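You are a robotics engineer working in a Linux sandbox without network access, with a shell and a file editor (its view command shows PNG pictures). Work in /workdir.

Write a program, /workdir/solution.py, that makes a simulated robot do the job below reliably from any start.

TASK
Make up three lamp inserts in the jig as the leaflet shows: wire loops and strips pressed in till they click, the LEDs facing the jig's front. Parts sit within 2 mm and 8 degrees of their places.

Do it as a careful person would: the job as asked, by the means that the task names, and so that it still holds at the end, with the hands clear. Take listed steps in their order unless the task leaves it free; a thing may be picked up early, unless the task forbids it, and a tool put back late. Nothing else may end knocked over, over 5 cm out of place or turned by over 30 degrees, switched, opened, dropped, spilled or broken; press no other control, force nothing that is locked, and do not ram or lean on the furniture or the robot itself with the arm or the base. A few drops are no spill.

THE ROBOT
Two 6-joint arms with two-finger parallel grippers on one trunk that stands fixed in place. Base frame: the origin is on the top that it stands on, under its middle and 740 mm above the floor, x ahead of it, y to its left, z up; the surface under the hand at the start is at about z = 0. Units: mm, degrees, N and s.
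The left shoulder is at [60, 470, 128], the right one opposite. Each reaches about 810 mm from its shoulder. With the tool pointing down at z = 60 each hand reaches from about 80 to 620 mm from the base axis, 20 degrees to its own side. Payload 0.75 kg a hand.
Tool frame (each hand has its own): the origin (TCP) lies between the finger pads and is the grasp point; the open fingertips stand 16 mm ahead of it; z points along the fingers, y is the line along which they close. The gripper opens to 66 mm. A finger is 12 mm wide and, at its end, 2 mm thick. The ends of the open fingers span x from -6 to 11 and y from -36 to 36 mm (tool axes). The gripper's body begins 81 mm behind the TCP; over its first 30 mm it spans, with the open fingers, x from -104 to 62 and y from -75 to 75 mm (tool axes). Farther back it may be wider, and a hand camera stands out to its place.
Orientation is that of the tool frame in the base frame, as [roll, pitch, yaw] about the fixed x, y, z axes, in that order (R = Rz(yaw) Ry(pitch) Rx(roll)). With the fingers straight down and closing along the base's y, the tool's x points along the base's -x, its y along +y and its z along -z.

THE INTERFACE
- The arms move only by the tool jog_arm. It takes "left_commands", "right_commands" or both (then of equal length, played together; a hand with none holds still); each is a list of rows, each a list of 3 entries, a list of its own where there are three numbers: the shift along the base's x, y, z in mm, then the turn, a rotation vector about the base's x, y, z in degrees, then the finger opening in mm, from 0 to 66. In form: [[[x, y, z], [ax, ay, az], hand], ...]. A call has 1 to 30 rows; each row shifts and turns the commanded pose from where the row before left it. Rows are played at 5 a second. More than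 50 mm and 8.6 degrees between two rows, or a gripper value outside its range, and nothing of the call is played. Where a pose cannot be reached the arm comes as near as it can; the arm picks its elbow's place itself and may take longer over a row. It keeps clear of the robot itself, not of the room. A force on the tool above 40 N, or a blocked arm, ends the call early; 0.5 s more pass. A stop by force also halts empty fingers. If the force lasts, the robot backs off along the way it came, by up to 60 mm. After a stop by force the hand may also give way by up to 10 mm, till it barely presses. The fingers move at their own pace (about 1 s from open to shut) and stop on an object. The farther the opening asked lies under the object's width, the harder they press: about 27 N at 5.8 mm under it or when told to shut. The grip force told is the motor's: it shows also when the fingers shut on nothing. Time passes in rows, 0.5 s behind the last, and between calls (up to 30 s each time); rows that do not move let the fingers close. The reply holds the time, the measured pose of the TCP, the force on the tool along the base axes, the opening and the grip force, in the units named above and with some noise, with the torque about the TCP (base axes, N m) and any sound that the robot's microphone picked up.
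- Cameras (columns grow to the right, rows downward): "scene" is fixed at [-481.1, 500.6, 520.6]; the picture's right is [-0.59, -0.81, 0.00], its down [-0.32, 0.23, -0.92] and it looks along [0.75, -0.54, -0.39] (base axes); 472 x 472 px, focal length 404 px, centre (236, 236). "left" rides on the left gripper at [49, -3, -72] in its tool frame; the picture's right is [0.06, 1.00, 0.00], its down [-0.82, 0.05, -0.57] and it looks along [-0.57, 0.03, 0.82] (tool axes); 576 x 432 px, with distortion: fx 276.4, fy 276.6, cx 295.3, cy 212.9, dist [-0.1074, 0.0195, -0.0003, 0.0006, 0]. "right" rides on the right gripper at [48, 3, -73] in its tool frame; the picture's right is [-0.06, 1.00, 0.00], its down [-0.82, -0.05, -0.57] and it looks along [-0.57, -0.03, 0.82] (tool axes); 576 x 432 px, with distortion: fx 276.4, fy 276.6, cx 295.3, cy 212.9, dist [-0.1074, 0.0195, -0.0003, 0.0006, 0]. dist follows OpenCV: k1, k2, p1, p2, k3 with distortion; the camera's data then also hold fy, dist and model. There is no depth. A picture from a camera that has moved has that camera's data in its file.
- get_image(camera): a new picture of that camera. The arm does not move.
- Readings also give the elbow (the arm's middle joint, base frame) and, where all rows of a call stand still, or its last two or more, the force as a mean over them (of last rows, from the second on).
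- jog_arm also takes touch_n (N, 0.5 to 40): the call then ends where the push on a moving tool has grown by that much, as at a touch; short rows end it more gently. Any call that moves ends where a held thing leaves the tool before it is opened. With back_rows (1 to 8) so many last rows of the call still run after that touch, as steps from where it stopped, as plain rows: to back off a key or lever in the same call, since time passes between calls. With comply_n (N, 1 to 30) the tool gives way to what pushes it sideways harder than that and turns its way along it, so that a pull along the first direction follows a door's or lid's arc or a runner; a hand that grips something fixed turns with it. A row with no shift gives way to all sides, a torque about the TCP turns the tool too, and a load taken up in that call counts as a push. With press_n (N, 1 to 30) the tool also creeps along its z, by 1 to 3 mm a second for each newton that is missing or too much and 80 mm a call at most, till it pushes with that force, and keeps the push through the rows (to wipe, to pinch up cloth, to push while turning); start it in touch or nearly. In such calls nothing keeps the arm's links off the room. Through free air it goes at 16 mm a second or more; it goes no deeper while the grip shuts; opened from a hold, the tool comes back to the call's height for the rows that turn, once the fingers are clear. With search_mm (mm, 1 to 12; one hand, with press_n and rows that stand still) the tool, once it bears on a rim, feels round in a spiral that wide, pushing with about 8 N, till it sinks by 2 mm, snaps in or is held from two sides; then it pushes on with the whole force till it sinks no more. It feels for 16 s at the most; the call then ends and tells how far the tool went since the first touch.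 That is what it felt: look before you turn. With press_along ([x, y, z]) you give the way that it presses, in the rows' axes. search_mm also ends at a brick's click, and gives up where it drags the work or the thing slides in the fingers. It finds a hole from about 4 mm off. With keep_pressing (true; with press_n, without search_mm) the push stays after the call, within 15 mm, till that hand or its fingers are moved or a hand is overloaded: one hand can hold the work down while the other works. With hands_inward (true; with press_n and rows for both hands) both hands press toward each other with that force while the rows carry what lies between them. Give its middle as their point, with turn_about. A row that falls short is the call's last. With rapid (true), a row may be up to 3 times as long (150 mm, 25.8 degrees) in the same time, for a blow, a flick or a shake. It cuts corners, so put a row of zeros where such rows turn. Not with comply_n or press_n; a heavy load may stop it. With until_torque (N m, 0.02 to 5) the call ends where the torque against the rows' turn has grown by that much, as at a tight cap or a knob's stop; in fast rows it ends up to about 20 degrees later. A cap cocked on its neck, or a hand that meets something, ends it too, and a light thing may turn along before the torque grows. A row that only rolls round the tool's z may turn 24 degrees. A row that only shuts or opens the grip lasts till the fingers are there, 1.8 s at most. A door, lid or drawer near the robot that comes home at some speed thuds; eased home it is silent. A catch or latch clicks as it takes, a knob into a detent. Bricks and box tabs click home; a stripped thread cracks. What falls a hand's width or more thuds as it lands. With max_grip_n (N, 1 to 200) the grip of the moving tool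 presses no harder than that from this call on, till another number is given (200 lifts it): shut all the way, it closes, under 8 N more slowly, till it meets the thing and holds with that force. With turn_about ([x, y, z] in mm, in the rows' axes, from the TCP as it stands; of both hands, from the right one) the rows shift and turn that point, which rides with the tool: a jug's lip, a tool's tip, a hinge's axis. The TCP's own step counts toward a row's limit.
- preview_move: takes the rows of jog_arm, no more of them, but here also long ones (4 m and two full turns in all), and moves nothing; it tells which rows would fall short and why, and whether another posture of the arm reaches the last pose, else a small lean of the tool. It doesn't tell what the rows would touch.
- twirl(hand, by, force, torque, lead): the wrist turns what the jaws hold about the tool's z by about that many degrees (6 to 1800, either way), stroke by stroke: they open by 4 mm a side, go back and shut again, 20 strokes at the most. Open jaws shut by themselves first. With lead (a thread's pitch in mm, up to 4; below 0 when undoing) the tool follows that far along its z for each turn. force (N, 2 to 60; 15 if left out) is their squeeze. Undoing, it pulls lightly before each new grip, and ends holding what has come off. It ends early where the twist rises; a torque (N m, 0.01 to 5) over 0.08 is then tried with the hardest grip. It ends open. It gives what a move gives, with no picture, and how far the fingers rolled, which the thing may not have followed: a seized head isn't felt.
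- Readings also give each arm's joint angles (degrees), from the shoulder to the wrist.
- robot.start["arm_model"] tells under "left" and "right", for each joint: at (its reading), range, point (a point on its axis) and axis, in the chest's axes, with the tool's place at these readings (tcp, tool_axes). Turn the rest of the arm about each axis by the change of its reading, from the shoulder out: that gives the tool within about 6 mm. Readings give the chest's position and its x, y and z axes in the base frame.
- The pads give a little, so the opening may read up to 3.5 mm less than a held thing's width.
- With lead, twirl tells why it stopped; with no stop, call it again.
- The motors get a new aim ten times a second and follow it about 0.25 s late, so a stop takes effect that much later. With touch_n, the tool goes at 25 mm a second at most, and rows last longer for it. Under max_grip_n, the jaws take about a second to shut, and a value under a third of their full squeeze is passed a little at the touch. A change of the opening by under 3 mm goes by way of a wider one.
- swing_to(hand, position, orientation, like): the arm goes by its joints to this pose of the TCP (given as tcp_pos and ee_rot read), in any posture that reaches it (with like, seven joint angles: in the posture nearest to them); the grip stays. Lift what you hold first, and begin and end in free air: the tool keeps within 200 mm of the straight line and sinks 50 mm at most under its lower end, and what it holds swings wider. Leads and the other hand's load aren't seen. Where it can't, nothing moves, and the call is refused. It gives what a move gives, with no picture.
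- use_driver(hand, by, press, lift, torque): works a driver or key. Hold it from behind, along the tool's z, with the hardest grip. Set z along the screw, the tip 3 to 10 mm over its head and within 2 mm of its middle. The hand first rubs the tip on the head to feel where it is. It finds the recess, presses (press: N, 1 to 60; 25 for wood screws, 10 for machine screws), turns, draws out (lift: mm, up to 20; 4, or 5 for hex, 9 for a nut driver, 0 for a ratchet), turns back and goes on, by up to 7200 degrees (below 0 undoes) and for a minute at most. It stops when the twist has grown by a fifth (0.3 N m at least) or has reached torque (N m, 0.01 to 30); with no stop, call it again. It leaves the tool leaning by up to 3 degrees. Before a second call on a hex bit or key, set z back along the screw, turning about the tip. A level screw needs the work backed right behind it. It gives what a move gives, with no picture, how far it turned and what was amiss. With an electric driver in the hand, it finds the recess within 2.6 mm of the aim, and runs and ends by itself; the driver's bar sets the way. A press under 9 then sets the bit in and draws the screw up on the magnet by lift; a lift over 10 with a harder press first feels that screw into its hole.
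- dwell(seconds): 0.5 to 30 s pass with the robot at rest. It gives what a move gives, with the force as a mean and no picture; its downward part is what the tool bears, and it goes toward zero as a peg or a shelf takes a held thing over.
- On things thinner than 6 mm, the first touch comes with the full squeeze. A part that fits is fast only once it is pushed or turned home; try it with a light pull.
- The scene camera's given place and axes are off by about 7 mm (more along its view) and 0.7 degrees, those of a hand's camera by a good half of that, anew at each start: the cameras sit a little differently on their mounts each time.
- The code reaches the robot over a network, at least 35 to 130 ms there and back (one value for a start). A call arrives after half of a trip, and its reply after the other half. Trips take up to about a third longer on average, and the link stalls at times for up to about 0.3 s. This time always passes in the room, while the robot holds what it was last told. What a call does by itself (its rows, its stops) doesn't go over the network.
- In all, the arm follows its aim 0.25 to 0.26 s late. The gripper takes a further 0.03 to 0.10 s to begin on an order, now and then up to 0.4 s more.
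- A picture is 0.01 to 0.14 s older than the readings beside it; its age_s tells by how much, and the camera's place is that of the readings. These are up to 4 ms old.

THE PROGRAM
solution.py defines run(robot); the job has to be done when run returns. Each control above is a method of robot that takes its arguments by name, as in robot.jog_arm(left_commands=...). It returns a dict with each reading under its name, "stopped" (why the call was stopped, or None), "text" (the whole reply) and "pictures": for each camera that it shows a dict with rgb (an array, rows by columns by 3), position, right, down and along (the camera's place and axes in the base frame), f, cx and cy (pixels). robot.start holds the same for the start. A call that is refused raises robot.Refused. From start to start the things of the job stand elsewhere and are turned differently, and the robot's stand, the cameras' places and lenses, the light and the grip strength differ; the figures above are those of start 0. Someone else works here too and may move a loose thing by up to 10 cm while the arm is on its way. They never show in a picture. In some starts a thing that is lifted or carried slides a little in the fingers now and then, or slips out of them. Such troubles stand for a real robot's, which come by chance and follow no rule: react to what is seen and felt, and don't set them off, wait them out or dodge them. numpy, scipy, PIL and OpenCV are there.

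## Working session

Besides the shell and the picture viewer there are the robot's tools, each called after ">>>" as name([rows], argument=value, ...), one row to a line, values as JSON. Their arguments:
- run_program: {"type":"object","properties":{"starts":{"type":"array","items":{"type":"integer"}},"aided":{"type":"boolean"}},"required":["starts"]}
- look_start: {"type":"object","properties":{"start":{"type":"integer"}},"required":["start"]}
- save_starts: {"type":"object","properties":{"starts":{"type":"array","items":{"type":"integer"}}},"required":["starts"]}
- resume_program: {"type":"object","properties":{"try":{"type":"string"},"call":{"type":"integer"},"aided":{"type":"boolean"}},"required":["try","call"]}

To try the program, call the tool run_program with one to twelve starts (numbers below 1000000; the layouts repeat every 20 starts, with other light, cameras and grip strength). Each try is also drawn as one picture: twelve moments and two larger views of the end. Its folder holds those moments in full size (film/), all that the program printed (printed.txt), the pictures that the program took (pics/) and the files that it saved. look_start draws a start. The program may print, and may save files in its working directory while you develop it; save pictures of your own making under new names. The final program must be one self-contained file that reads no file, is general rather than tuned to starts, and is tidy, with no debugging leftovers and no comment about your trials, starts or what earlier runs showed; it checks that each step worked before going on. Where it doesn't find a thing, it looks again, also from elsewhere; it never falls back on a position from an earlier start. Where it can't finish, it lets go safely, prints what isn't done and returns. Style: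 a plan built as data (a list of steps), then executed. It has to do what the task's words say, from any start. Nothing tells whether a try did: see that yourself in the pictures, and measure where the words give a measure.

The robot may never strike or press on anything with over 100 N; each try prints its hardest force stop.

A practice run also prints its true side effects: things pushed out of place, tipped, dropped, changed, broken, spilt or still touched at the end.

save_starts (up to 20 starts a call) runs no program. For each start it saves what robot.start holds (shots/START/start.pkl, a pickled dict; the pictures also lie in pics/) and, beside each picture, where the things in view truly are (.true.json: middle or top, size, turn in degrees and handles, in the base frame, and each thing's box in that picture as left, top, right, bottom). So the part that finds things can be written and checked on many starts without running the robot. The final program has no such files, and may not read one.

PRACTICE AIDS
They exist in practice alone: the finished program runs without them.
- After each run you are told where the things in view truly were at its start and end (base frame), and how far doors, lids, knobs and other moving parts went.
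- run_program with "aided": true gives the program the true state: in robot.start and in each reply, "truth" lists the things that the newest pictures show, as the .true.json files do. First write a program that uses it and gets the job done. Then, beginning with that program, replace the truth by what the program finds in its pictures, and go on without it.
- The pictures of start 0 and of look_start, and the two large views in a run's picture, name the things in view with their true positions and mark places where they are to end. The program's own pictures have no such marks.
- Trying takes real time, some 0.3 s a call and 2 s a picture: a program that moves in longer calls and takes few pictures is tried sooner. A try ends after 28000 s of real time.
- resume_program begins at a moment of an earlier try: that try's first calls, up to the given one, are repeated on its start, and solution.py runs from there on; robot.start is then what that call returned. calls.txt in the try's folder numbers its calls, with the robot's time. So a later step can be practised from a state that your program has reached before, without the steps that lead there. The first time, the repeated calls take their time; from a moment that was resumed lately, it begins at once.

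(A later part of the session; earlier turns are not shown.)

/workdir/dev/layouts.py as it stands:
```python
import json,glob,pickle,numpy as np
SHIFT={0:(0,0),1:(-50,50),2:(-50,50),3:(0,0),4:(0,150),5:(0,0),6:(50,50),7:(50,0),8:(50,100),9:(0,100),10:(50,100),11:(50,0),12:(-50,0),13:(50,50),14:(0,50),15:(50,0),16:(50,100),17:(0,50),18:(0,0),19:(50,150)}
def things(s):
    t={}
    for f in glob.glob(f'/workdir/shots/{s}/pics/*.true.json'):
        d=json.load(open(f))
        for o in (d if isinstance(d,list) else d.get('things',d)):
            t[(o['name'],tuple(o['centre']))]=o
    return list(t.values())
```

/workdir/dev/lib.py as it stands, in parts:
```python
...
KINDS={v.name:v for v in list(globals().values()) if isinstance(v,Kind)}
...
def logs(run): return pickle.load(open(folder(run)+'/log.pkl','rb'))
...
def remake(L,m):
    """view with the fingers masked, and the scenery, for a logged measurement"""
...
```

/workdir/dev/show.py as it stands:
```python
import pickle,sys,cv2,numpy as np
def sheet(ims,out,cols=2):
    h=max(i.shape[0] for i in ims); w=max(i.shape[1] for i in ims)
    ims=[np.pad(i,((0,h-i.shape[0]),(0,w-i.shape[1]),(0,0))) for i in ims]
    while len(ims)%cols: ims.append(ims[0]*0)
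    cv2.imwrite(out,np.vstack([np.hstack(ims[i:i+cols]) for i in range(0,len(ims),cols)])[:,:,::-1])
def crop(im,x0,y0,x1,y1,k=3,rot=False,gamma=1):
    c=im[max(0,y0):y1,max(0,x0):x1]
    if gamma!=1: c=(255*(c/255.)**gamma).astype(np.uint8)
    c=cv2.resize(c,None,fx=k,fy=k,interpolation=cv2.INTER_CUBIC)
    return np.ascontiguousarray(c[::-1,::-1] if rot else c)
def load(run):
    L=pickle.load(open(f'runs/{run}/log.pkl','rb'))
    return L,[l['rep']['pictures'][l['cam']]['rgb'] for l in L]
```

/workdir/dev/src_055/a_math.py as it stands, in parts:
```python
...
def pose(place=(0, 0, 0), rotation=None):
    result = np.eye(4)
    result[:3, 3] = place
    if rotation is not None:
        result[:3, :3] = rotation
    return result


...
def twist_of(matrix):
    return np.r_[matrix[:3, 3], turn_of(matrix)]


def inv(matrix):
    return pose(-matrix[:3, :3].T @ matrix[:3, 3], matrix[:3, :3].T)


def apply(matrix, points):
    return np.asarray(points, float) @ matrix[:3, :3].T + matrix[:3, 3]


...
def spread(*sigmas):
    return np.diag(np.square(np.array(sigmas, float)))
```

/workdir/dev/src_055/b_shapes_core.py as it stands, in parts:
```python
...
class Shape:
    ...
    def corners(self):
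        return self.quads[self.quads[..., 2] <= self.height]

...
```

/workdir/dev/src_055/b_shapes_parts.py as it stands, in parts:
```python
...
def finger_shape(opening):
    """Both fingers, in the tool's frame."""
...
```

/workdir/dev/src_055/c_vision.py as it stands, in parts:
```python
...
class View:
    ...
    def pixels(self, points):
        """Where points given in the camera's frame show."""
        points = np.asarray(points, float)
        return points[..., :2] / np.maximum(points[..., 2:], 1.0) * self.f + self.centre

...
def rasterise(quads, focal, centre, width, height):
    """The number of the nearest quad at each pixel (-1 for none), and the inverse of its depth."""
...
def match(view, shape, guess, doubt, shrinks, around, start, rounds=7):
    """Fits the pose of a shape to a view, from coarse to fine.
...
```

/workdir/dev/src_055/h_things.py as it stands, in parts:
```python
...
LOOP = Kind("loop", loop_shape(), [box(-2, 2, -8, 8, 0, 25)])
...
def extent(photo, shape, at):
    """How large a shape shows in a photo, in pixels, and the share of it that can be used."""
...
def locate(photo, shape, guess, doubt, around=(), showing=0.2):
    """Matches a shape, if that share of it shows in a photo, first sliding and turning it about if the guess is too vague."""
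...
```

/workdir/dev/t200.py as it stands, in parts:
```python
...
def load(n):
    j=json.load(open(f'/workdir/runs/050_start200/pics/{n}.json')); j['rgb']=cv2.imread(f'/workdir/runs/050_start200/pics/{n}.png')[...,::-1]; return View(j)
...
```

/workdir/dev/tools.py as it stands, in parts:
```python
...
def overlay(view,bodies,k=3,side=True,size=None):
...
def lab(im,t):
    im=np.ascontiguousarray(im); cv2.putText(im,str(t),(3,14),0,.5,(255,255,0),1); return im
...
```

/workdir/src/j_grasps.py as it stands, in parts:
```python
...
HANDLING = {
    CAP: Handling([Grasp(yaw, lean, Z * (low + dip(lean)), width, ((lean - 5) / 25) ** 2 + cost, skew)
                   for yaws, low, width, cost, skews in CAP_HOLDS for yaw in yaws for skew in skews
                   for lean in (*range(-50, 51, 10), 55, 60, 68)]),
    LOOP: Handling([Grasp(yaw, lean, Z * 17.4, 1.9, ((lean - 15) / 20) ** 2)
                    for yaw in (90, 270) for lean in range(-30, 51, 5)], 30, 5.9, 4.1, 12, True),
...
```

View /workdir/view/a.png

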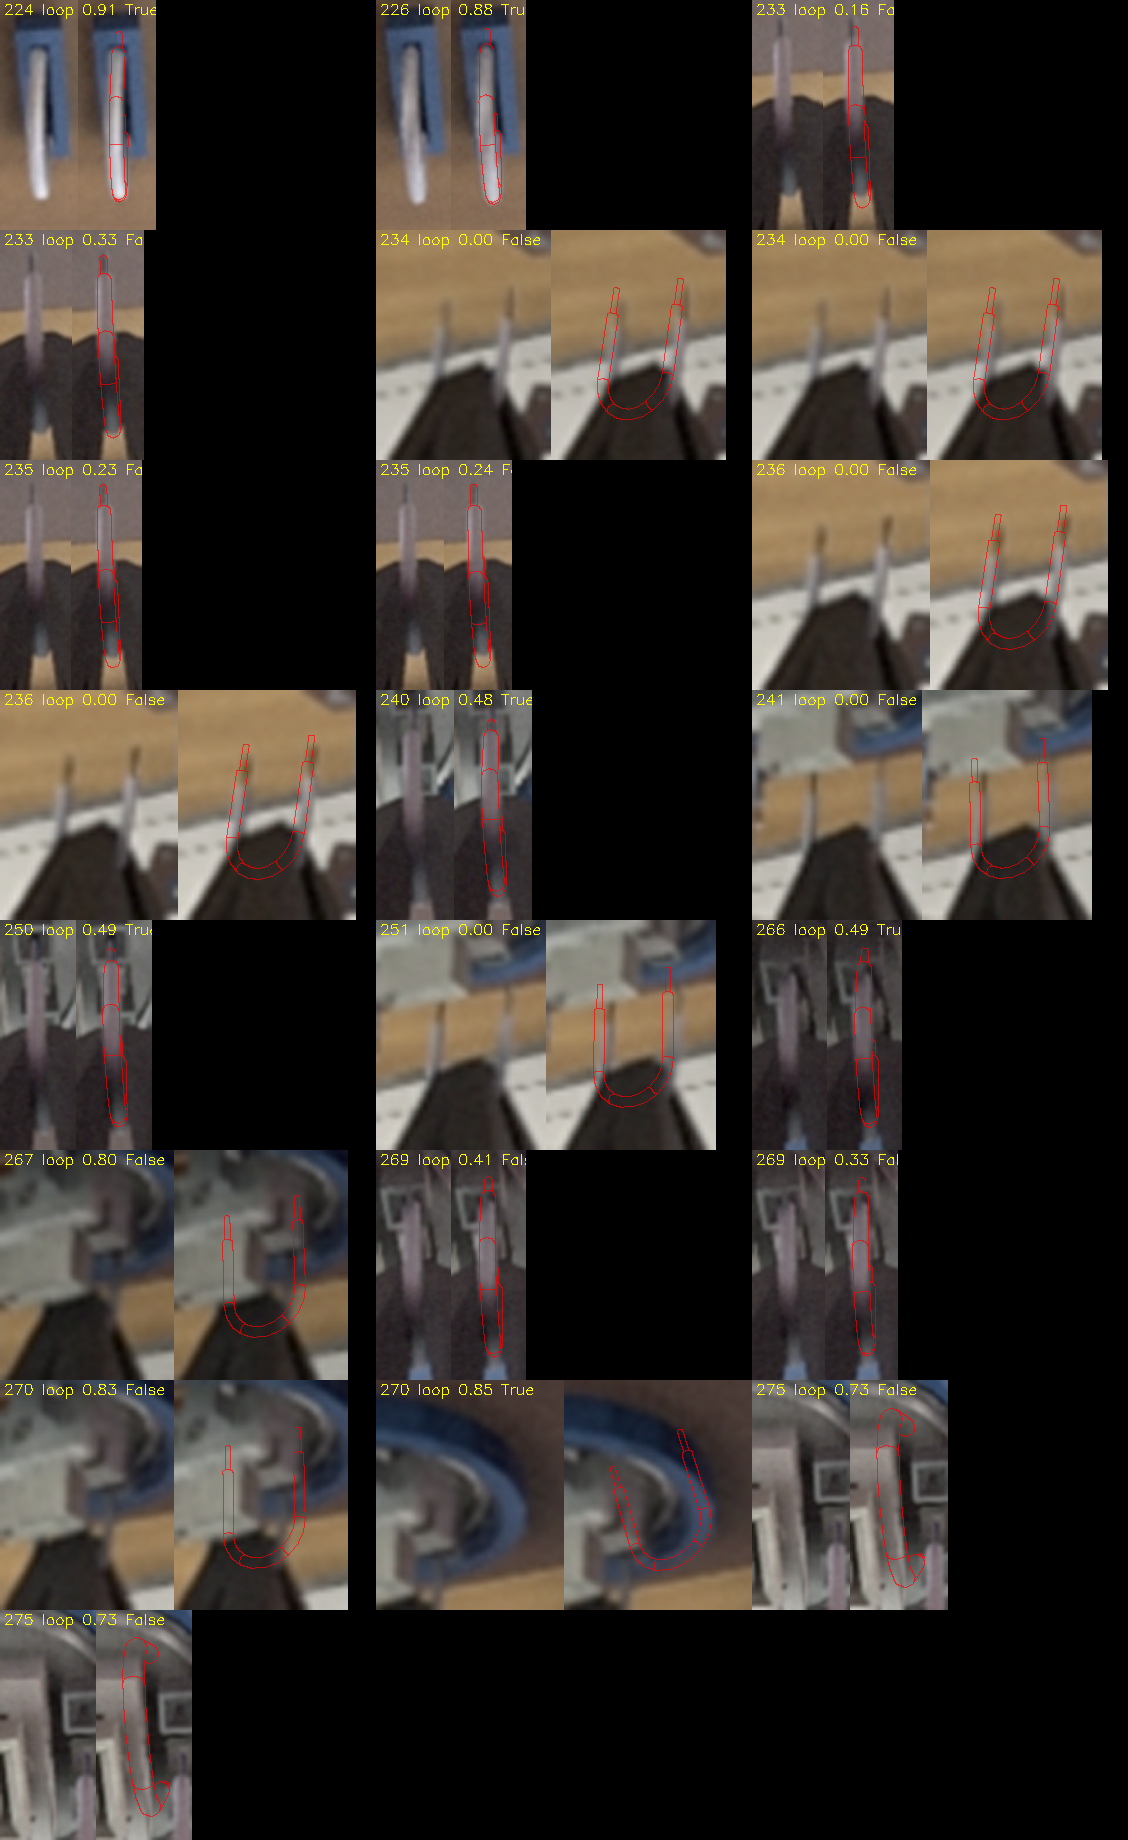

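```bash
cd /workdir; sed -n 1,110p src/c_vision.py; cat dev/lib.py; for r in 036 037 038 048; do echo $r $(cat runs/${r}_*/notes.txt | grep -c "see loop False 0.00") $(cat runs/${r}_*/notes.txt | grep -c "see loop [TF]"); done
```

```text
# ---------------------------------------------------------------- vision: draw a model, match it to a picture

class View:
    """A picture with the lens distortion taken out. `read` is the camera's pose as the robot tells it."""

    def __init__(self, shot):
        rgb = np.sqrt(np.asarray(shot["rgb"], np.float32) / 255)
        margin = 40 if "dist" in shot else 0
        self.f, self.centre = float(shot["f"]), np.array([shot["cx"], shot["cy"]], float) + margin
        lens = np.array([[self.f, 0, shot["cx"]], [0, shot.get("fy", self.f), shot["cy"]], [0, 0, 1]])
        ideal = np.array([[self.f, 0, self.centre[0]], [0, self.f, self.centre[1]], [0, 0, 1]])
        height, width = rgb.shape[:2]
        self.size = np.array([width, height]) + 2 * margin
        u, v = cv2.initUndistortRectifyMap(lens, np.array(shot.get("dist", np.zeros(5)), float), None, ideal,
                                           tuple(int(n) for n in self.size), cv2.CV_32FC1)
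        self.image = cv2.remap(rgb, u, v, cv2.INTER_CUBIC, borderMode=cv2.BORDER_REPLICATE)
        self.usable = (u > 1) & (v > 1) & (u < width - 2) & (v < height - 2)
        axes = np.array([shot["right"], shot["down"], shot["along"]], float).T
        self.read = pose(shot["position"], Rotation.from_matrix(axes).as_matrix())

    def pixels(self, points):
        """Where points given in the camera's frame show."""
        points = np.asarray(points, float)
        return points[..., :2] / np.maximum(points[..., 2:], 1.0) * self.f + self.centre

    def rays(self, pixels):
        plane = (np.asarray(pixels, float) - self.centre) / self.f
        return np.concatenate([plane, np.ones_like(plane[..., :1])], -1)


def rasterise(quads, focal, centre, width, height):
    """The number of the nearest quad at each pixel (-1 for none), and the inverse of its depth."""
    normals = np.cross(quads[:, 2] - quads[:, 0], quads[:, 3] - quads[:, 1])
    offsets = np.einsum("ij,ij->i", normals, quads[:, 0])
    shown = np.flatnonzero((offsets < -1e-6) & (quads[..., 2].min(1) > 5))
    corners = quads[shown, :, :2] / quads[shown, :, 2:] * focal + centre
    planes = normals[shown] / offsets[shown, None]

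    def runs(first, last):
        counts = np.maximum(last - first, 0)
        owner = np.repeat(np.arange(len(counts)), counts)
        return owner, np.arange(counts.sum()) + np.repeat(first - np.cumsum(counts) + counts, counts)

    def whole(values, limit):
        return np.clip(np.ceil(values), 0, limit).astype(int)

    face, row = runs(whole(corners[..., 1].min(1), height), whole(corners[..., 1].max(1), height))
    start, end = corners[face], np.roll(corners, -1, 1)[face]
    above, below = start[..., 1] - row[:, None], end[..., 1] - row[:, None]
    crosses = (above <= 0) != (below <= 0)
    column = start[..., 0] + (end[..., 0] - start[..., 0]) * above / np.where(crosses, above - below, 1)
    span, column = runs(whole(np.where(crosses, column, 1e6).min(1), width),
                        whole(np.where(crosses, column, -1e6).max(1), width))
    slope = planes[face, 0] / focal
    base = planes[face, 1] * (row - centre[1]) / focal + planes[face, 2] - slope * centre[0]
    keys = ((slope[span] * column + base[span]) * 1e9).astype(np.int64) * 4096 + (shown[face] + 1)[span]
    buffer = np.zeros(width * height, np.int64)
    np.maximum.at(buffer, (row * width)[span] + column, keys)
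    buffer = buffer.reshape(height, width)
    return (buffer & 4095) - 1, (buffer >> 12) * 1e-9


def band_pass(stack, blur):
    """Keeps the edges of a stack of pictures, and drops their grain and their smooth shading."""
    fine = cv2.GaussianBlur(stack, (0, 0), blur)
    return (fine - cv2.GaussianBlur(fine, (0, 0), 2.2)).reshape(stack.shape)


class Window:
    """A part of a view, scaled down by `shrink`, in which models are drawn and compared with the picture."""
    FINE = 3

    def __init__(self, view, points, shrink=1.0, margin=9):
        pixels = view.pixels(points)
        low = np.clip(np.floor(pixels.min(0) - margin * shrink), 0, view.size).astype(int)
        high = np.clip(np.ceil(pixels.max(0) + margin * shrink), 0, view.size).astype(int)
        self.width, self.height = (int(n) for n in (high - low) // shrink)
        self.empty = min(self.width, self.height) < 12
        if self.empty:
            return
        self.f, self.centre = view.f / shrink, (view.centre - low) / shrink
        part = np.s_[low[1]:high[1], low[0]:high[0]]
        image, usable = view.image[part], view.usable[part].astype(np.float32)
        if shrink > 1:
            scale, size = np.eye(2, 3) / shrink, (self.width, self.height)
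            image = cv2.warpAffine(cv2.GaussianBlur(image, (0, 0), 0.4 * shrink), scale, size)
            usable = cv2.warpAffine(usable, scale, size)
        self.image = np.ascontiguousarray(image)
        self.edges = band_pass(self.image, 0.6)
        self.usable = cv2.erode(usable, np.ones((5, 5), np.uint8)) > 0.99
        self.blur = float(np.hypot(0.7, 0.9 / shrink))

    def draw(self, bodies):
        """Draws (shape, pose in the camera's frame) pairs: each patch's share of each pixel, and what is in front."""
        quads = np.concatenate([apply(at, shape.quads) for shape, at in bodies])
        firsts = np.cumsum([1] + [len(shape.colours) for shape, _ in bodies])
        patch = np.concatenate([[0]] + [shape.patch + first for (shape, _), first in zip(bodies, firsts)])
        owner = np.concatenate([[-1]] + [np.full(len(shape.patch), n) for n, (shape, _) in enumerate(bodies)])
        colours = np.concatenate([[WOOD]] + [shape.colours for shape, _ in bodies])
        fine, width, height = self.FINE, self.width, self.height
        quad, nearness = rasterise(quads, self.f * fine, self.centre * fine + (fine - 1) / 2, width * fine, height * fine)
        drawn = patch[quad + 1]
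        seen = np.bincount(drawn.ravel(), minlength=len(colours)) > 0
        index = (np.cumsum(seen) - 1)[drawn]
        cell = (np.arange(height * fine) // fine * width)[:, None] + np.arange(width * fine) // fine
        count = int(seen.sum())
        shares = np.bincount((cell * count + index).ravel(), minlength=height * width * count)
        shares = shares.reshape(height, width, count).astype(np.float32) / fine ** 2
import pickle,time,sys,os,json,glob
for f in sorted(glob.glob('/workdir/src/*.py')): exec(compile(open(f).read(),f,'exec'))
LAST,LOUD,RESUME=99,1,''
for f in ('dev/show.py','dev/layouts.py','dev/harness.py'): exec(open('/workdir/'+f).read())
t=open('/workdir/dev/tools.py').read()
exec(t[t.index('def overlay'):t.index('def light_blob')]); exec(t[t.index('def calibrate'):t.index('def crude_mask')]); exec(t[t.index('def tcp_of'):])
KINDS={v.name:v for v in list(globals().values()) if isinstance(v,Kind)}
def folder(run): return glob.glob(f'/workdir/runs/{run}*')[0]
def logs(run): return pickle.load(open(folder(run)+'/log.pkl','rb'))
def view_of(L,call):
    n,k,r=L[call]; return View(r['pictures'][k['camera']])
def remake(L,m):
    """view with the fingers masked, and the scenery, for a logged measurement"""
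    v=view_of(L,m[0]); hidden=rasterise(apply(inv(m[7]),finger_shape(m[8]).quads),v.f,v.centre,*v.size)[0]>=0
    v.usable=v.usable&(cv2.dilate(hidden.astype(np.uint8),np.ones((3,3),np.uint8))==0)
    def bounds(p): q=v.pixels(p); return q.min(0),q.max(0)
    lo,hi=bounds(apply(m[2],KINDS[m[1]].shape.corners)); around=[]
    for name,at in m[9]:
        p=apply(at,KINDS[name].shape.corners); a,b=bounds(p)
        if p[:,2].max()>20 and (a<hi+8).all() and (b>lo-8).all(): around.append((KINDS[name].shape,at))
    return v,around
036 0 436
037 5 438
038 4 440
048 5 152
```

```bash
cd /workdir; sed -n 110,243p src/c_vision.py; grep -c "see loop False 0.00" runs/03[678]_*/notes.txt runs/048*/notes.txt | grep -v ":0"; grep -n "doubt False\|doubt True False" runs/03[678]_*/notes.txt runs/048*/notes.txt | cut -c1-150 | head -40
```

```text
        shares = shares.reshape(height, width, count).astype(np.float32) / fine ** 2
        front = cv2.dilate(np.floor(nearness * 1e6) * 64 + owner[quad + 1] + 1, np.ones((2 * fine + 1,) * 2, np.uint8))
        front = front[fine // 2::fine, fine // 2::fine].astype(np.int64)
        return shares, np.sqrt(colours[seen] / 255.0), (front & 63) - 1, (front >> 6) * 1e-6

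    def explain(self, shares, colours, weights):
        """Finds the colour of each patch, near its nominal one, that explains the picture's edges best."""
        used = weights > 0
        root = np.sqrt(weights[used])[:, None]
        basis = band_pass(shares, self.blur)[used]
        weighted, target = basis * root, self.edges[used] * root
        nominal = (shares[used] @ colours).mean(0)
        colours = colours * self.image[used].mean(0) / nominal
        normal = (weighted.T @ weighted).astype(float)
        stiff = np.diag(0.03 * np.diag(normal) + 0.05)
        colours = np.linalg.solve(normal + stiff, weighted.T @ target + stiff @ colours).astype(np.float32)
        return colours, self.edges[used] - basis @ colours

    def motion(self, picture, nearness, mine, at):
        """How the drawn picture's edges change with the six parts of a twist of the body at that pose."""
        row, column = np.nonzero(mine)
        rays = np.stack([(column - self.centre[0]) / self.f, (row - self.centre[1]) / self.f, np.ones(len(row))], 1)
        near = np.maximum(nearness[mine], 1e-4)[:, None]
        lever = rays / near - at[:3, 3]
        moves = np.concatenate([np.broadcast_to(at[:3, :3].T, (len(row), 3, 3)),
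                                np.cross(at[:3, :3].T, lever[:, None]) * np.radians(1)], 1)
        flow = (moves[..., :2] - rays[:, None, :2] * moves[..., 2:]) * (near * self.f)[:, None]
        down, right = np.gradient(picture, axis=(0, 1))
        change = np.zeros((self.height, self.width, 3, 6), np.float32)
        change[mine] = -(right[mine][..., None] * flow[:, None, :, 0] + down[mine][..., None] * flow[:, None, :, 1])
        return band_pass(change.reshape(self.height, self.width, 18), self.blur).reshape(change.shape)


class Match:
    """A body's pose in the camera's frame, its information matrix, and the share of the edges that it explains.

    `gain` is that share among the edges which the things around it don't explain on their own.
    """

    def __init__(self, at, information=None, score=0.0, gain=0.0, area=0.0):
        self.at, self.score, self.gain, self.area = at, score, gain, area
        self.information = np.zeros((6, 6)) if information is None else information


def match(view, shape, guess, doubt, shrinks, around, start, rounds=7):
    """Fits the pose of a shape to a view, from coarse to fine.

    `doubt` is the covariance of the guess, as a twist in the shape's frame. `around` lists other
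    (shape, pose) pairs, which are drawn where they are.
    """
    at, prior = start, np.linalg.inv(doubt)
    for shrink in shrinks:
        window = Window(view, apply(at, shape.corners), shrink)
        if window.empty:
            return Match(guess)
        for _ in range(rounds):
            shares, colours, owner, nearness = window.draw([(shape, at), *around])
            mine = owner == 0
            used = (cv2.dilate(mine.astype(np.uint8), np.ones((5, 5), np.uint8)) > 0) & window.usable
            if used.sum() < 30:
                return Match(guess)
            weights = used.astype(np.float32)
            _, misfit = window.explain(shares, colours, weights)
            misfit = np.square(misfit).sum(1)
            scale = 2.0 * np.mean(misfit) + 1e-6
            weights[used] = 1 / (1 + misfit / scale)
            colours, misfit = window.explain(shares, colours, weights)
            jacobian = window.motion(shares @ colours, nearness, mine, at)[used].reshape(-1, 6).astype(float)
            weighted = jacobian * np.repeat(weights[used], 3)[:, None] / (scale * 12)
            information = weighted.T @ jacobian
            step = np.linalg.solve(information + prior, weighted.T @ misfit.ravel() - prior @ twist_of(inv(guess) @ at))
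            at = at @ nudge(step * 1.25)
            if step @ (information + prior) @ step < 0.3:
                break
    without = window.explain(*window.draw(around)[:2], weights)[1] if around else window.edges[used]
    score, gain = (float(1 - np.square(misfit).sum() / np.square(edges).sum()) for edges in (window.edges[used], without))
    return Match(at, information, score, gain, float(used.sum() * shrink ** 2))


def slide(view, shape, guess, reach, shrink=2.0, around=()):
    """Slides the drawn shape over the picture by up to `reach` pixels. Gives the best pose and its correlation."""
    window = Window(view, apply(guess, shape.corners), shrink, 6 + reach / shrink)
    if window.empty:
        return guess, -1.0
    shares, colours, owner, _ = window.draw([(shape, guess), *around])
    mine = cv2.dilate((owner == 0).astype(np.uint8), np.ones((3, 3), np.uint8))
    if mine.sum() < 20:
        return guess, -1.0
    left, top, width, height = cv2.boundingRect(mine)
    part = np.s_[top:top + height, left:left + width]
    mask = np.repeat(mine[part][..., None], 3, 2).astype(np.float32)
    pattern = band_pass((shares @ colours).astype(np.float32), 1.0)[part] * mask
    steps = int(reach / shrink)

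    def correlate(values, weights):
        values = np.pad(values * window.usable[..., None], ((steps, steps), (steps, steps), (0, 0)))
        return cv2.matchTemplate(values[top:top + height + 2 * steps, left:left + width + 2 * steps], weights, cv2.TM_CCORR)

    picture, power = band_pass(window.image, 0.9), np.square(pattern)
    energy = np.maximum(correlate(picture * picture, mask), 0) + 0.03 * power.sum()
    shown = 0.9 * correlate(np.ones_like(picture), power) + 0.1 * power.sum()
    agreement = correlate(picture, pattern) / np.sqrt(energy * shown + 1e-9)
    _, best, _, where = cv2.minMaxLoc(agreement)
    middle = apply(guess, shape.corners.mean(0))
    moved = view.rays(view.pixels(middle) + (np.array(where) - steps) * shrink) * middle[2]
    return pose(moved - middle) @ guess, best


def fit_fingers(views, opening, guess):
    """The tool's pose in the camera's frame, from the outline of the dark fingers against changing backgrounds."""
    view, (points, directions) = views[0], finger_edges(opening)
    light = np.max([np.square(each.image.mean(2)) for each in views], 0)
    along = view.pixels(apply(guess, points + 0.1 * directions)) - view.pixels(apply(guess, points))
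    outward = along[:, ::-1] * [-1, 1] / np.linalg.norm(along, axis=1, keepdims=True)

    def sample(pixels):
        return cv2.remap(light, pixels.astype(np.float32), None, cv2.INTER_LINEAR, borderMode=cv2.BORDER_REPLICATE)

    shifts = np.array(list(itertools.product(np.linspace(-24, 24, 31), repeat=3)))
    pixels = view.pixels(apply(guess, points + shifts[:, None]))
    contrast = np.minimum(sample(pixels + 5 * outward) - sample(pixels - 5 * outward), 0.15)
    twist = np.r_[shifts[contrast.sum(1).argmax()], 0, 0, 0]
    for reach in (10, 6, 3):
        steps = np.arange(-reach, reach + 0.1, 0.25)
        lines = view.pixels(apply(guess @ nudge(twist), points))[:, None] + outward[:, None] * steps[:, None]
        rise = cv2.GaussianBlur(np.gradient(sample(lines), axis=1), (0, 0), 4, sigmaY=0.01)
        edge, weights = lines[np.arange(len(lines)), rise.argmax(1)], np.clip(rise.max(1) / 0.005, 0, 1)

        def off(trial):
            return ((view.pixels(apply(guess @ nudge(trial), points)) - edge) * outward).sum(1)

        twist = least_squares(lambda trial: np.r_[off(trial) * weights * 6 / reach, trial / (6, 6, 6, 0.6, 0.6, 0.6)],
                              twist, loss="cauchy").x
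    return guess @ nudge(twist) if np.mean((np.abs(off(twist)) < 1) & (weights > 0.5)) > 0.7 else None
runs/037_start115/notes.txt:5
runs/038_start147/notes.txt:4
runs/048_start147/notes.txt:5
runs/037_start115/notes.txt:783:[263] doubt False True [0.43 1.44 1.31 2.53 0.74 0.76] pinch [0. 0. 0. 0. 0. 0.]
runs/038_start147/notes.txt:735:[247] doubt False True [0.43 1.46 1.31 2.53 0.74 0.76] pinch [0. 0. 0. 0. 0. 0.]
runs/038_start147/notes.txt:744:[249] doubt False True [0.45 3.01 2.59 5.13 0.84 0.87] pinch [0. 0. 0. 0. 0. 0.]
runs/048_start147/notes.txt:775:[258] doubt False True [0.44 1.45 1.31 2.53 0.74 0.76] pinch [0. 0. 0. 0. 0. 0.]
runs/048_start147/notes.txt:784:[260] doubt False True [0.46 2.99 2.59 5.13 0.84 0.87] pinch [0. 0. 0. 0. 0. 0.]
```

```bash
cd /workdir; grep -n "class Photo" -A48 src/g_arm.py src/f_belief.py src/h_things.py | cut -d- -f3- | head -70; cat > /tmp/t.py <<'EOF'
exec(open('/workdir/dev/lib.py').read())
L,M=logs('058_start143')
ims=[]
for c in (234,241):
    m=[m for m in M if m[0]==c and m[1]=='loop'][0]
    v,around=remake(L,m)
    print(c, extent(v,LOOP.shape,m[2]), m[8], m[2][:3,3], v.pixels(m[2][:3,3]))
    im=np.square(v.image)*255; im[~v.usable]*=[1,0.3,0.3]
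    for p in v.pixels(apply(m[2],LOOP.shape.corners[::3])): im[int(p[1]),int(p[0])]=(0,255,0)
    ims.append(im.clip(0,255).astype(np.uint8))
cv2.imwrite('view/a.png',np.hstack(ims)[...,::-1])
EOF
python3 /tmp/t.py
```

```text
src/g_arm.py:233:class Photo(View):
    """A view from the camera of an arm at rest. Its pose follows what is learnt about the arm later on."""

    def __init__(self, arm, shot):
        super().__init__(shot)
        self.arm, self.width, self.inside = arm, arm.width, self.usable
        self.posture, self.depends = Posture(arm.belief, arm.side, arm.depends, arm.read), arm.camera.depends
        self.hide()

    @property
    def at(self):
        return self.posture.at @ self.arm.camera.local

    def hide(self, bodies=()):
        """Leaves out the pixels that the hand's own fingers cover, and those of these (shape, pose) pairs."""
        self.usable, camera = self.inside, inv(self.at)
        for shape, at, margin in [(finger_shape(self.width), self.posture.at, 3), *((*body, 5) for body in bodies)]:
            hidden = rasterise(apply(camera @ at, shape.quads), self.f, self.centre, *self.size)[0] >= 0
            self.usable = self.usable & (cv2.dilate(hidden.astype(np.uint8), np.ones((margin, margin), np.uint8)) == 0)

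    @cached_property
    def features(self):
        """Maps of how much bluer than the table a pixel is, and whether it is pale or of the table's colour."""
        logs = np.log(np.maximum(cv2.GaussianBlur(self.image, (0, 0), 1.0), 0.02))
        sample = logs[::4, ::4][self.usable[::4, ::4]]
        tint = sample[:, 2] - sample[:, 0]
        red, green, blue = np.moveaxis(logs - np.median(sample[tint <= np.percentile(tint, 25)], 0), -1, 0)
        tint = blue - red

        def ramp(values, none, full):
            return np.clip((values - none) / (full - none), 0, 1)

        maps = {"blue": ramp(tint, 0, 0.6), "wood": ramp(tint, 0.18, 0.1) * ramp(red, -0.6, -0.45),
                "pale": ramp(tint, 0.08, 0.24) * ramp(green - (red + blue) / 2, -0.13, -0.07) * ramp(blue, 0.05, 0.3)}
        return {name: np.where(self.usable, values, np.nan).astype(np.float32) for name, values in maps.items()}
234 (23.62202362203543, np.float64(1.0)) 65.8 [-41.84 -31.3  223.43] [283.55 214.18]
241 (22.58317958127243, np.float64(1.0)) 65.8 [-10.24 -44.56 230.09] [322.99 199.37]
```

View /workdir/view/a.png

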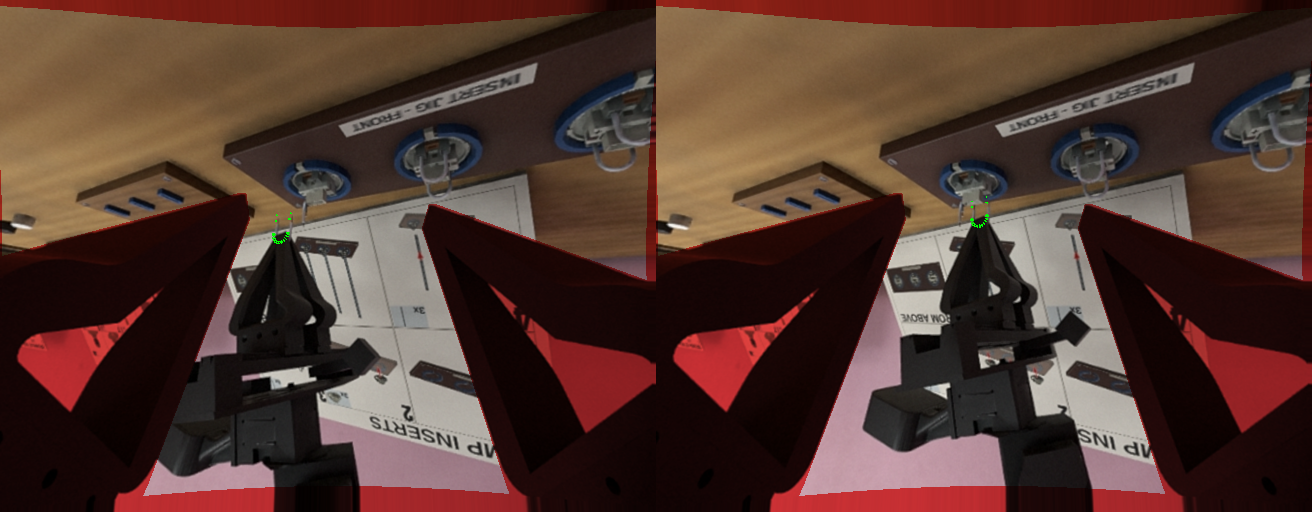

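```bash
cd /workdir; cat > /tmp/t.py <<'EOF'
exec(open('/workdir/dev/lib.py').read())
def tool_at(L,c,side):
    r=L[c][2]; return pose(r[side+'_tcp_pos'],Rotation.from_euler('xyz',r[side+'_ee_rot'],degrees=True).as_matrix())
ims=[]
for run in ('058_start143','037_start115','038_start147','048_start147'):
    L,M=logs(run)
    for m in M:
        if m[1]=='loop' and m[4]==0.0:
            v,around=remake(L,m)
            # other hand's fingers from the loop's own pose (nominal grasp, lean 15)
            best=None
            g=[g for g in HANDLING[LOOP].grasps if g.cost==0]
            for each in g:
                hidden=rasterise(apply(m[2]@each.tool,finger_shape(1.5).quads),v.f,v.centre,*v.size)[0]>=0
                v.usable=v.usable&(cv2.dilate(hidden.astype(np.uint8),np.ones((5,5),np.uint8))==0)
            f=locate(v,LOOP.shape,m[2],m[6],around,0.05)
            print(run,m[0],np.round(extent(v,LOOP.shape,m[2]),2),round(f.score,2),round(f.gain,2),twist_of(inv(m[2])@f.at),np.sqrt(np.diag(m[6])))
            ims.append(lab(overlay(v,[(LOOP.shape,f.at)],size=150),f'{m[0]} {f.score:.2f}'))
sheet(ims,'/workdir/view/a.png',4)
EOF
python3 /tmp/t.py; grep -n "def loop_shape" -A20 src/b_shapes_parts.py | tail -8; cat src/b_shapes_core.py | sed -n 1,50p
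```

```text
058_start143 234 [23.62  0.18] 0.17 0.16 [-0.14 -0.86  1.29 -0.58  0.03  0.05] [0.8  1.47 1.38 2.54 0.84 0.9 ]
058_start143 234 [23.62  0.18] 0.22 0.22 [-0.69 -0.98  1.89 -1.31  0.21 -0.03] [2.69 4.57 4.54 6.53 1.11 1.18]
058_start143 236 [23.62  0.18] 0.36 0.36 [-0.14 -0.67  2.21  0.42  0.14  0.13] [0.8  2.99 2.63 5.15 0.95 0.98]
058_start143 236 [23.62  0.18] 0.36 0.36 [-0.71 -0.19  2.01  0.93  0.26  0.09] [2.69 5.26 5.06 7.92 1.2  1.24]
058_start143 241 [22.58  0.18] 0.6 0.17 [-0.01  0.54 -0.14  2.45 -0.05 -0.02] [0.66 1.37 2.47 3.92 0.93 0.93]
058_start143 251 [22.58  0.18] 0.55 0.12 [-0.04  0.24  0.12  1.54 -0.03 -0.01] [0.64 1.25 2.39 3.3  0.9  0.92]
037_start115 263 [21.82  0.18] 0.41 0.4 [-0.04  0.19  0.1   0.35 -0.04  0.11] [0.73 1.46 1.35 2.54 0.81 0.91]
037_start115 263 [21.82  0.18] 0.41 0.4 [-0.2   0.34  0.05  0.71 -0.05  0.16] [2.62 4.7  4.6  6.53 1.09 1.19]
037_start115 265 [22.2   0.18] 0.53 0.53 [-0.06 -0.33 -0.56 -2.7   0.1   0.09] [0.86 1.53 2.22 3.55 0.92 0.95]
037_start115 271 [22.2   0.19] 0.7 0.53 [ 0.1   0.1  -1.66 -1.77  0.09 -0.1 ] [0.74 1.41 2.19 3.34 0.9  0.92]
037_start115 276 [23.24  0.19] 0.66 0.53 [ 0.1  -0.06 -0.09 -1.36  0.1  -0.13] [0.72 1.27 2.06 2.59 0.86 0.91]
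038_start147 247 [21.17  0.18] 0.53 0.53 [-0.23 -0.72  0.75 -1.48  0.01  0.26] [0.77 1.48 1.36 2.54 0.79 0.88]
038_start147 247 [21.17  0.18] 0.51 0.51 [-0.5  -0.63  0.75 -2.67 -0.06  0.3 ] [2.66 4.75 4.63 6.53 1.07 1.17]
038_start147 249 [21.82  0.18] 0.6 0.6 [-0.01 -0.76  0.93 -0.68  0.01  0.03] [0.84 3.03 2.63 5.14 0.92 0.95]
038_start147 249 [21.82  0.18] 0.6 0.6 [ 0.01 -0.82  0.96 -0.99  0.01 -0.  ] [2.69 5.43 5.15 7.92 1.17 1.22]
048_start147 258 [21.42  0.18] 0.61 0.61 [-0.17 -0.3   1.09 -0.09  0.13  0.2 ] [0.86 1.49 1.39 2.54 0.82 0.91]
048_start147 258 [21.42  0.18] 0.6 0.6 [-0.42 -0.12  1.09 -0.07  0.18  0.19] [2.74 4.71 4.66 6.53 1.09 1.18]
048_start147 260 [21.42  0.18] 0.6 0.6 [-0.09  0.01  0.61 -1.65  0.13  0.22] [0.86 3.01 2.63 5.14 0.93 0.97]
048_start147 260 [21.42  0.18] 0.6 0.6 [-0.3   0.16  0.47 -1.79  0.2   0.29] [2.73 5.39 5.16 7.92 1.18 1.23]
048_start147 264 [22.2   0.18] 0.68 0.43 [-0.1  -0.38 -0.15 -2.4   0.09  0.28] [0.73 2.13 2.23 4.67 0.91 0.92]
38-        shape.add(part, (185, 183, 180))
39-    for y in (7.05, -7.05):
40-        shape.add(wire(np.array([(0, y, 0), (0, y, 5.0)]), 0.5), (110, 105, 100))
41-    return shape
42-
43-
44-def strip_shape():
45-    """Origin in the middle of the lower end, z up, the LEDs toward x."""


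# ---------------------------------------------------------------- shapes of the parts and fixtures

WOOD, WHITE, SHADE, GREY = (165, 130, 82), (190, 190, 182), (135, 128, 122), (118, 126, 124)
DARK, BLACK, COPPER = (62, 64, 60), (24, 22, 22), (120, 76, 45)
BLUE, NAVY, PLATE, BOARD = (55, 80, 125), (26, 42, 72), (78, 58, 54), (100, 75, 46)
STEEL, RUST = (135, 140, 160), (105, 48, 28)

BOARD_TOP, POST_X, POST_TOP, TOWER_TOP, STRIP_LENGTH = 12.0, 11.92, 9.74, 21.2, 288.0
RINGS = [flat(0, y, 0, 180) for y in (-90, 0, 90)]
LOOP_HOLDERS = [flat(x, y, 0, 90) for x in (-26, 26) for y in (-45, 0, 45)]
STRIP_HOLDERS = [flat(0, y, 0, 180) for y in (58, 0, -58)]


def oblong(x0, x1, y0, y1, z):
    return np.array([[x0, y0, z], [x1, y0, z], [x1, y1, z], [x0, y1, z]], float)


def centred(x, y, half_x, half_y, z):
    return oblong(x - half_x, x + half_x, y - half_y, y + half_y, z)


def circle(radius, z, sides=32, start=0.0, end=360.0):
    angles = np.radians(np.linspace(start, end, sides + 1))
    return np.stack([radius * np.cos(angles), radius * np.sin(angles), np.full(sides + 1, float(z))], 1)


class Shape:
    """Quads, anticlockwise from outside, in patches of one colour each. What lies over `height` isn't matched."""

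    def __init__(self, height=np.inf):
        self.height = height
        self.quads, self.patch, self.colours = np.zeros((0, 4, 3)), np.zeros(0, int), np.zeros((0, 3))

    @property
    def corners(self):
        return self.quads[self.quads[..., 2] <= self.height]

    def add(self, quads, colour):
        quads = np.reshape(quads, (-1, 4, 3))
        self.patch = np.r_[self.patch, np.full(len(quads), len(self.colours))]
        self.quads, self.colours = np.concatenate([self.quads, quads]), np.vstack([self.colours, colour])
        return self

    def strip(self, first, second, colour, patches=1):
        """The surface between two lines."""
        for quads in np.array_split(np.stack([first[:-1], first[1:], second[1:], second[:-1]], 1), patches):
            self.add(quads, colour)
        return self
```

View /workdir/view/a.png

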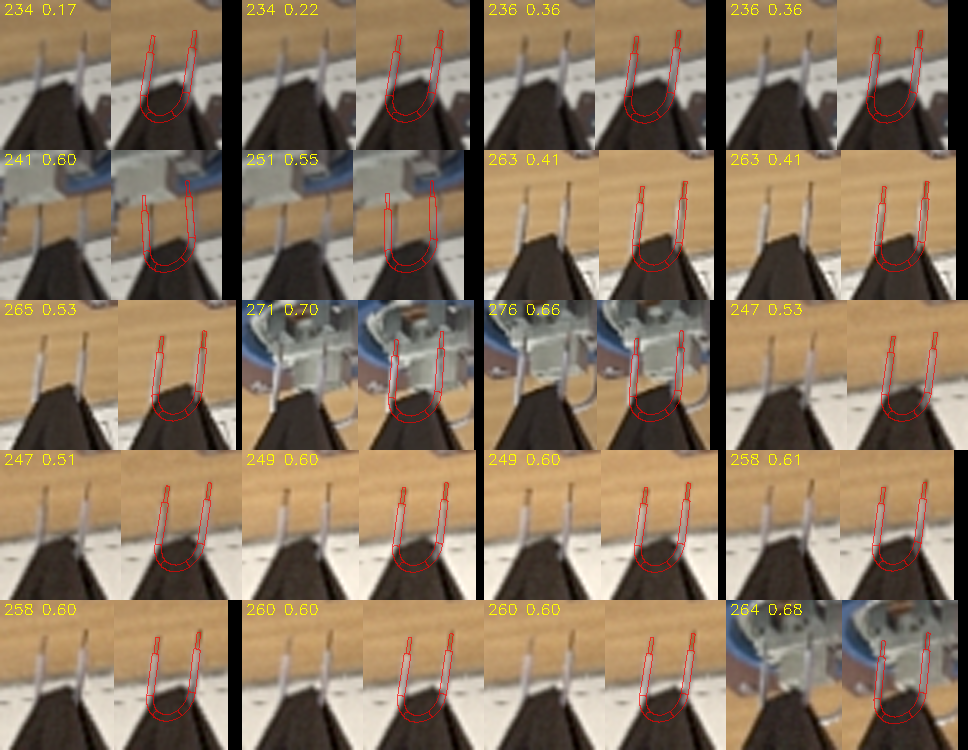

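```bash
cd /workdir; cat > /tmp/t.py <<'EOF'
exec(open('/workdir/dev/lib.py').read())
def again(L,m):
    v,around=remake(L,m)
    watcher = m[8]>40
    if watcher and m[1]=='loop':
        for each in [g for g in HANDLING[LOOP].grasps if g.cost==0]:
            hidden=rasterise(apply(m[2]@each.tool,finger_shape(1.5).quads),v.f,v.centre,*v.size)[0]>=0
            v.usable=v.usable&(cv2.dilate(hidden.astype(np.uint8),np.ones((5,5),np.uint8))==0)
    return match(v,LOOP.shape,m[3],spread(*[0.01]*6),(1.0,),around,m[3],1), watcher
L,M=logs('058_start143')
for m in M:
    if m[1]=='loop' and m[4]>0.3 and 233<m[0]<330:
        f,w=again(L,m); print(m[0],w,m[5],round(m[4],2),round(f.score,2),round(f.gain,2),twist_of(inv(m[2])@m[3]))
rows=[]
for d in sorted(glob.glob('/workdir/runs/038_*'))[:12]:
    L,M=pickle.load(open(d+'/log.pkl','rb'))
    for m in M:
        if m[1]=='loop' and m[5] and (m[8]>40 or m[8]<3):
            f,w=again(L,m); rows.append((w,m[4],f.gain,*twist_of(inv(m[2])@m[3])))
rows=np.array(rows)
for w in (0,1):
    r=rows[rows[:,0]==w]; print(w,len(r),'score',np.percentile(r[:,1],[0,2,10,25,50]),'gain',np.percentile(r[:,2],[0,2,10,25,50]),'inn max',np.abs(r[:,3:]).max(0),np.percentile(np.abs(r[:,3:]),98,axis=0))
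EOF
timeout 500 python3 /tmp/t.py
```

```text
240 False True 0.48 0.47 0.4 [ 0.18  2.19  0.95 13.8   0.    0.21]
250 False True 0.49 0.49 0.34 [ 0.23  0.48  1.2   5.13 -0.28  0.18]
266 False True 0.49 0.48 0.26 [-0.23 -0.95  0.32  1.43  0.59 -0.1 ]
267 True False 0.8 0.81 -0.01 [-0.15 -3.12  0.61  2.65  0.01  0.06]
269 False False 0.41 0.38 0.15 [-0.17 -0.54  0.79  0.51  0.42 -0.05]
269 False False 0.33 0.4 0.13 [-0.27 -0.88  1.02 -0.81  0.62 -0.13]
270 True False 0.83 0.85 0.14 [-0.25 -4.02 -0.48  1.7  -0.01  0.05]
270 True True 0.85 0.58 0.37 [ -2.65 -10.79 -10.85  15.92  -0.11   1.42]
275 False False 0.73 0.69 0.24 [ 1.61 -9.5  18.78 15.07  1.81  0.27]
275 False False 0.73 0.69 0.21 [ 1.96 -9.73 17.66 13.99  1.19  0.34]
276 True False 0.32 0.79 -0.51 [-0.43 -2.23 -0.17 -9.75  0.84 -0.2 ]
281 False False 0.82 0.83 0.27 [  5.15  -6.04   5.53 -15.11  -2.84  -1.34]
281 False False 0.81 0.8 0.25 [ 3.35 -2.05 10.79  7.4   0.94 -2.02]
286 False False 0.5 0.5 -0.01 [-0.22  0.79 -1.74  0.37  0.66  0.01]
286 False False 0.5 0.51 -0.02 [-0.23  1.07 -3.52 -0.17  0.82  0.19]
287 True True 0.51 0.27 0.27 [ 2.16  7.56 12.98 -7.64  0.28 -0.18]
288 False True 0.44 0.44 0.17 [ 0.11  0.67 -1.01  3.02 -0.31  0.34]
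289 True False 0.32 0.08 0.08 [ 1.97  2.86 -0.53 -1.36  1.4   1.07]
292 False False 0.76 0.75 0.07 [ 5.47 -5.2   1.45 -4.38 -3.13 -0.39]
292 False False 0.72 0.71 -0.14 [ 2.98 -3.71 12.65 12.15  0.13  2.71]
293 True True 0.44 0.61 0.3 [ 0.77  3.82  1.81  6.71 -0.3  -1.21]
309 False True 0.53 0.54 0.41 [ 0.16 -0.27  0.21  0.71 -1.03 -0.2 ]
310 True False 0.57 0.55 -0.21 [-0.02  0.45 -1.4   1.87 -0.24  0.19]
312 False False 0.79 0.78 0.42 [ 3.91 -1.87 10.96 -6.01 -1.9   4.48]
312 False False 0.61 0.61 0.06 [ 1.84 -7.64 16.71  3.35  2.42 -0.96]
313 True False 0.8 0.88 -0.22 [-0.07 -0.4  -1.18 -1.41  0.25 -0.08]
313 True False 0.8 0.87 -0.25 [-0.7  -0.17 -1.66 -2.37  0.58 -0.17]
318 False False 0.64 0.65 -0.15 [ 2.5  -7.8  14.71 -0.41  1.88  0.81]
318 False False 0.75 0.74 0.03 [ 4.38 -7.22 15.87 -9.41 -3.09  1.76]
319 True False 0.85 0.92 0.14 [-0.05 -0.53 -1.42 -1.23  0.16 -0.03]
319 True False 0.86 0.92 0.08 [ 0.09 -0.99 -1.51 -3.62  0.06  0.01]
326 False False 0.61 0.61 -1.86 [ 2.    0.52  1.29 -1.2   1.98  1.56]
326 False True 0.81 0.4 0.31 [ 6.58 -2.93 -0.08 -2.12 -1.4  -1.19]
328 False False 0.86 0.86 0.13 [ 1.19 -0.24 -0.45  5.9  -1.57 -1.5 ]
328 False False 0.86 0.87 0.03 [ 1.9   4.16 -1.26 12.8  -2.93 -3.02]
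0 146 score [0.36 0.5  0.64 0.71 0.78] gain [0.31 0.46 0.57 0.67 0.71] inn max [0.38 4.59 2.42 3.91 1.09 0.34] [0.32 1.69 1.39 2.44 0.85 0.31]
1 130 score [0.31 0.34 0.47 0.57 0.67] gain [0.07 0.22 0.34 0.47 0.56] inn max [0.75 2.53 2.71 3.43 0.36 0.67] [0.46 1.46 1.73 2.76 0.3  0.53]
```

```bash
cd /workdir; cat > /tmp/t.py <<'EOF'
exec(open('/workdir/dev/lib.py').read())
for d in sorted(glob.glob('/workdir/runs/03[678]_*')+glob.glob('/workdir/runs/048_*')):
    L,M=pickle.load(open(d+'/log.pkl','rb'))
    for a,m in zip(M,M[1:]):
        if a[0]==m[0] and a[1]==m[1] and not a[5] and m[5]:
            v,around=remake(L,m); s=KINDS[m[1]].shape
            f=match(v,s,m[3],spread(*[0.01]*6),(max(1,extent(v,s,m[3])[0]/120),),around,m[3],1)
            print(d[14:],m[0],m[1],round(m[8]),round(a[4],2),round(m[4],2),round(f.score,2),round(f.gain,2),twist_of(inv(m[2])@m[3]))
EOF
timeout 560 python3 /tmp/t.py
```

```text
036_start100 236 jig 66 0.61 0.6 0.82 0.75 [ 0.04 -4.19  4.84 -0.92  0.32  0.24]
036_start107 279 ring 66 0.34 0.67 0.82 0.58 [-0.36 -1.53 -2.77 -0.28 -0.13  0.21]
036_start111 199 jig 66 0.66 0.66 0.85 0.78 [-0.97 -4.99  3.17 -0.27 -0.23 -0.41]
038_start137 188 ring 66 0.33 0.66 0.83 0.62 [ 0.49 -1.7  -2.77 -0.33 -0.04 -0.19]
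038_start137 199 jig 66 0.65 0.65 0.8 0.72 [ 0.49 -4.47  5.58 -0.59 -0.13  0.04]
038_start146 39 cap 5 0.77 0.78 0.78 0.71 [ 1.24  0.44 -0.22  0.93 -3.14 -0.01]
038_start150 111 cap 1 0.13 0.64 0.69 0.68 [-8.16  1.76  2.66 -0.1   1.23 -1.89]
```

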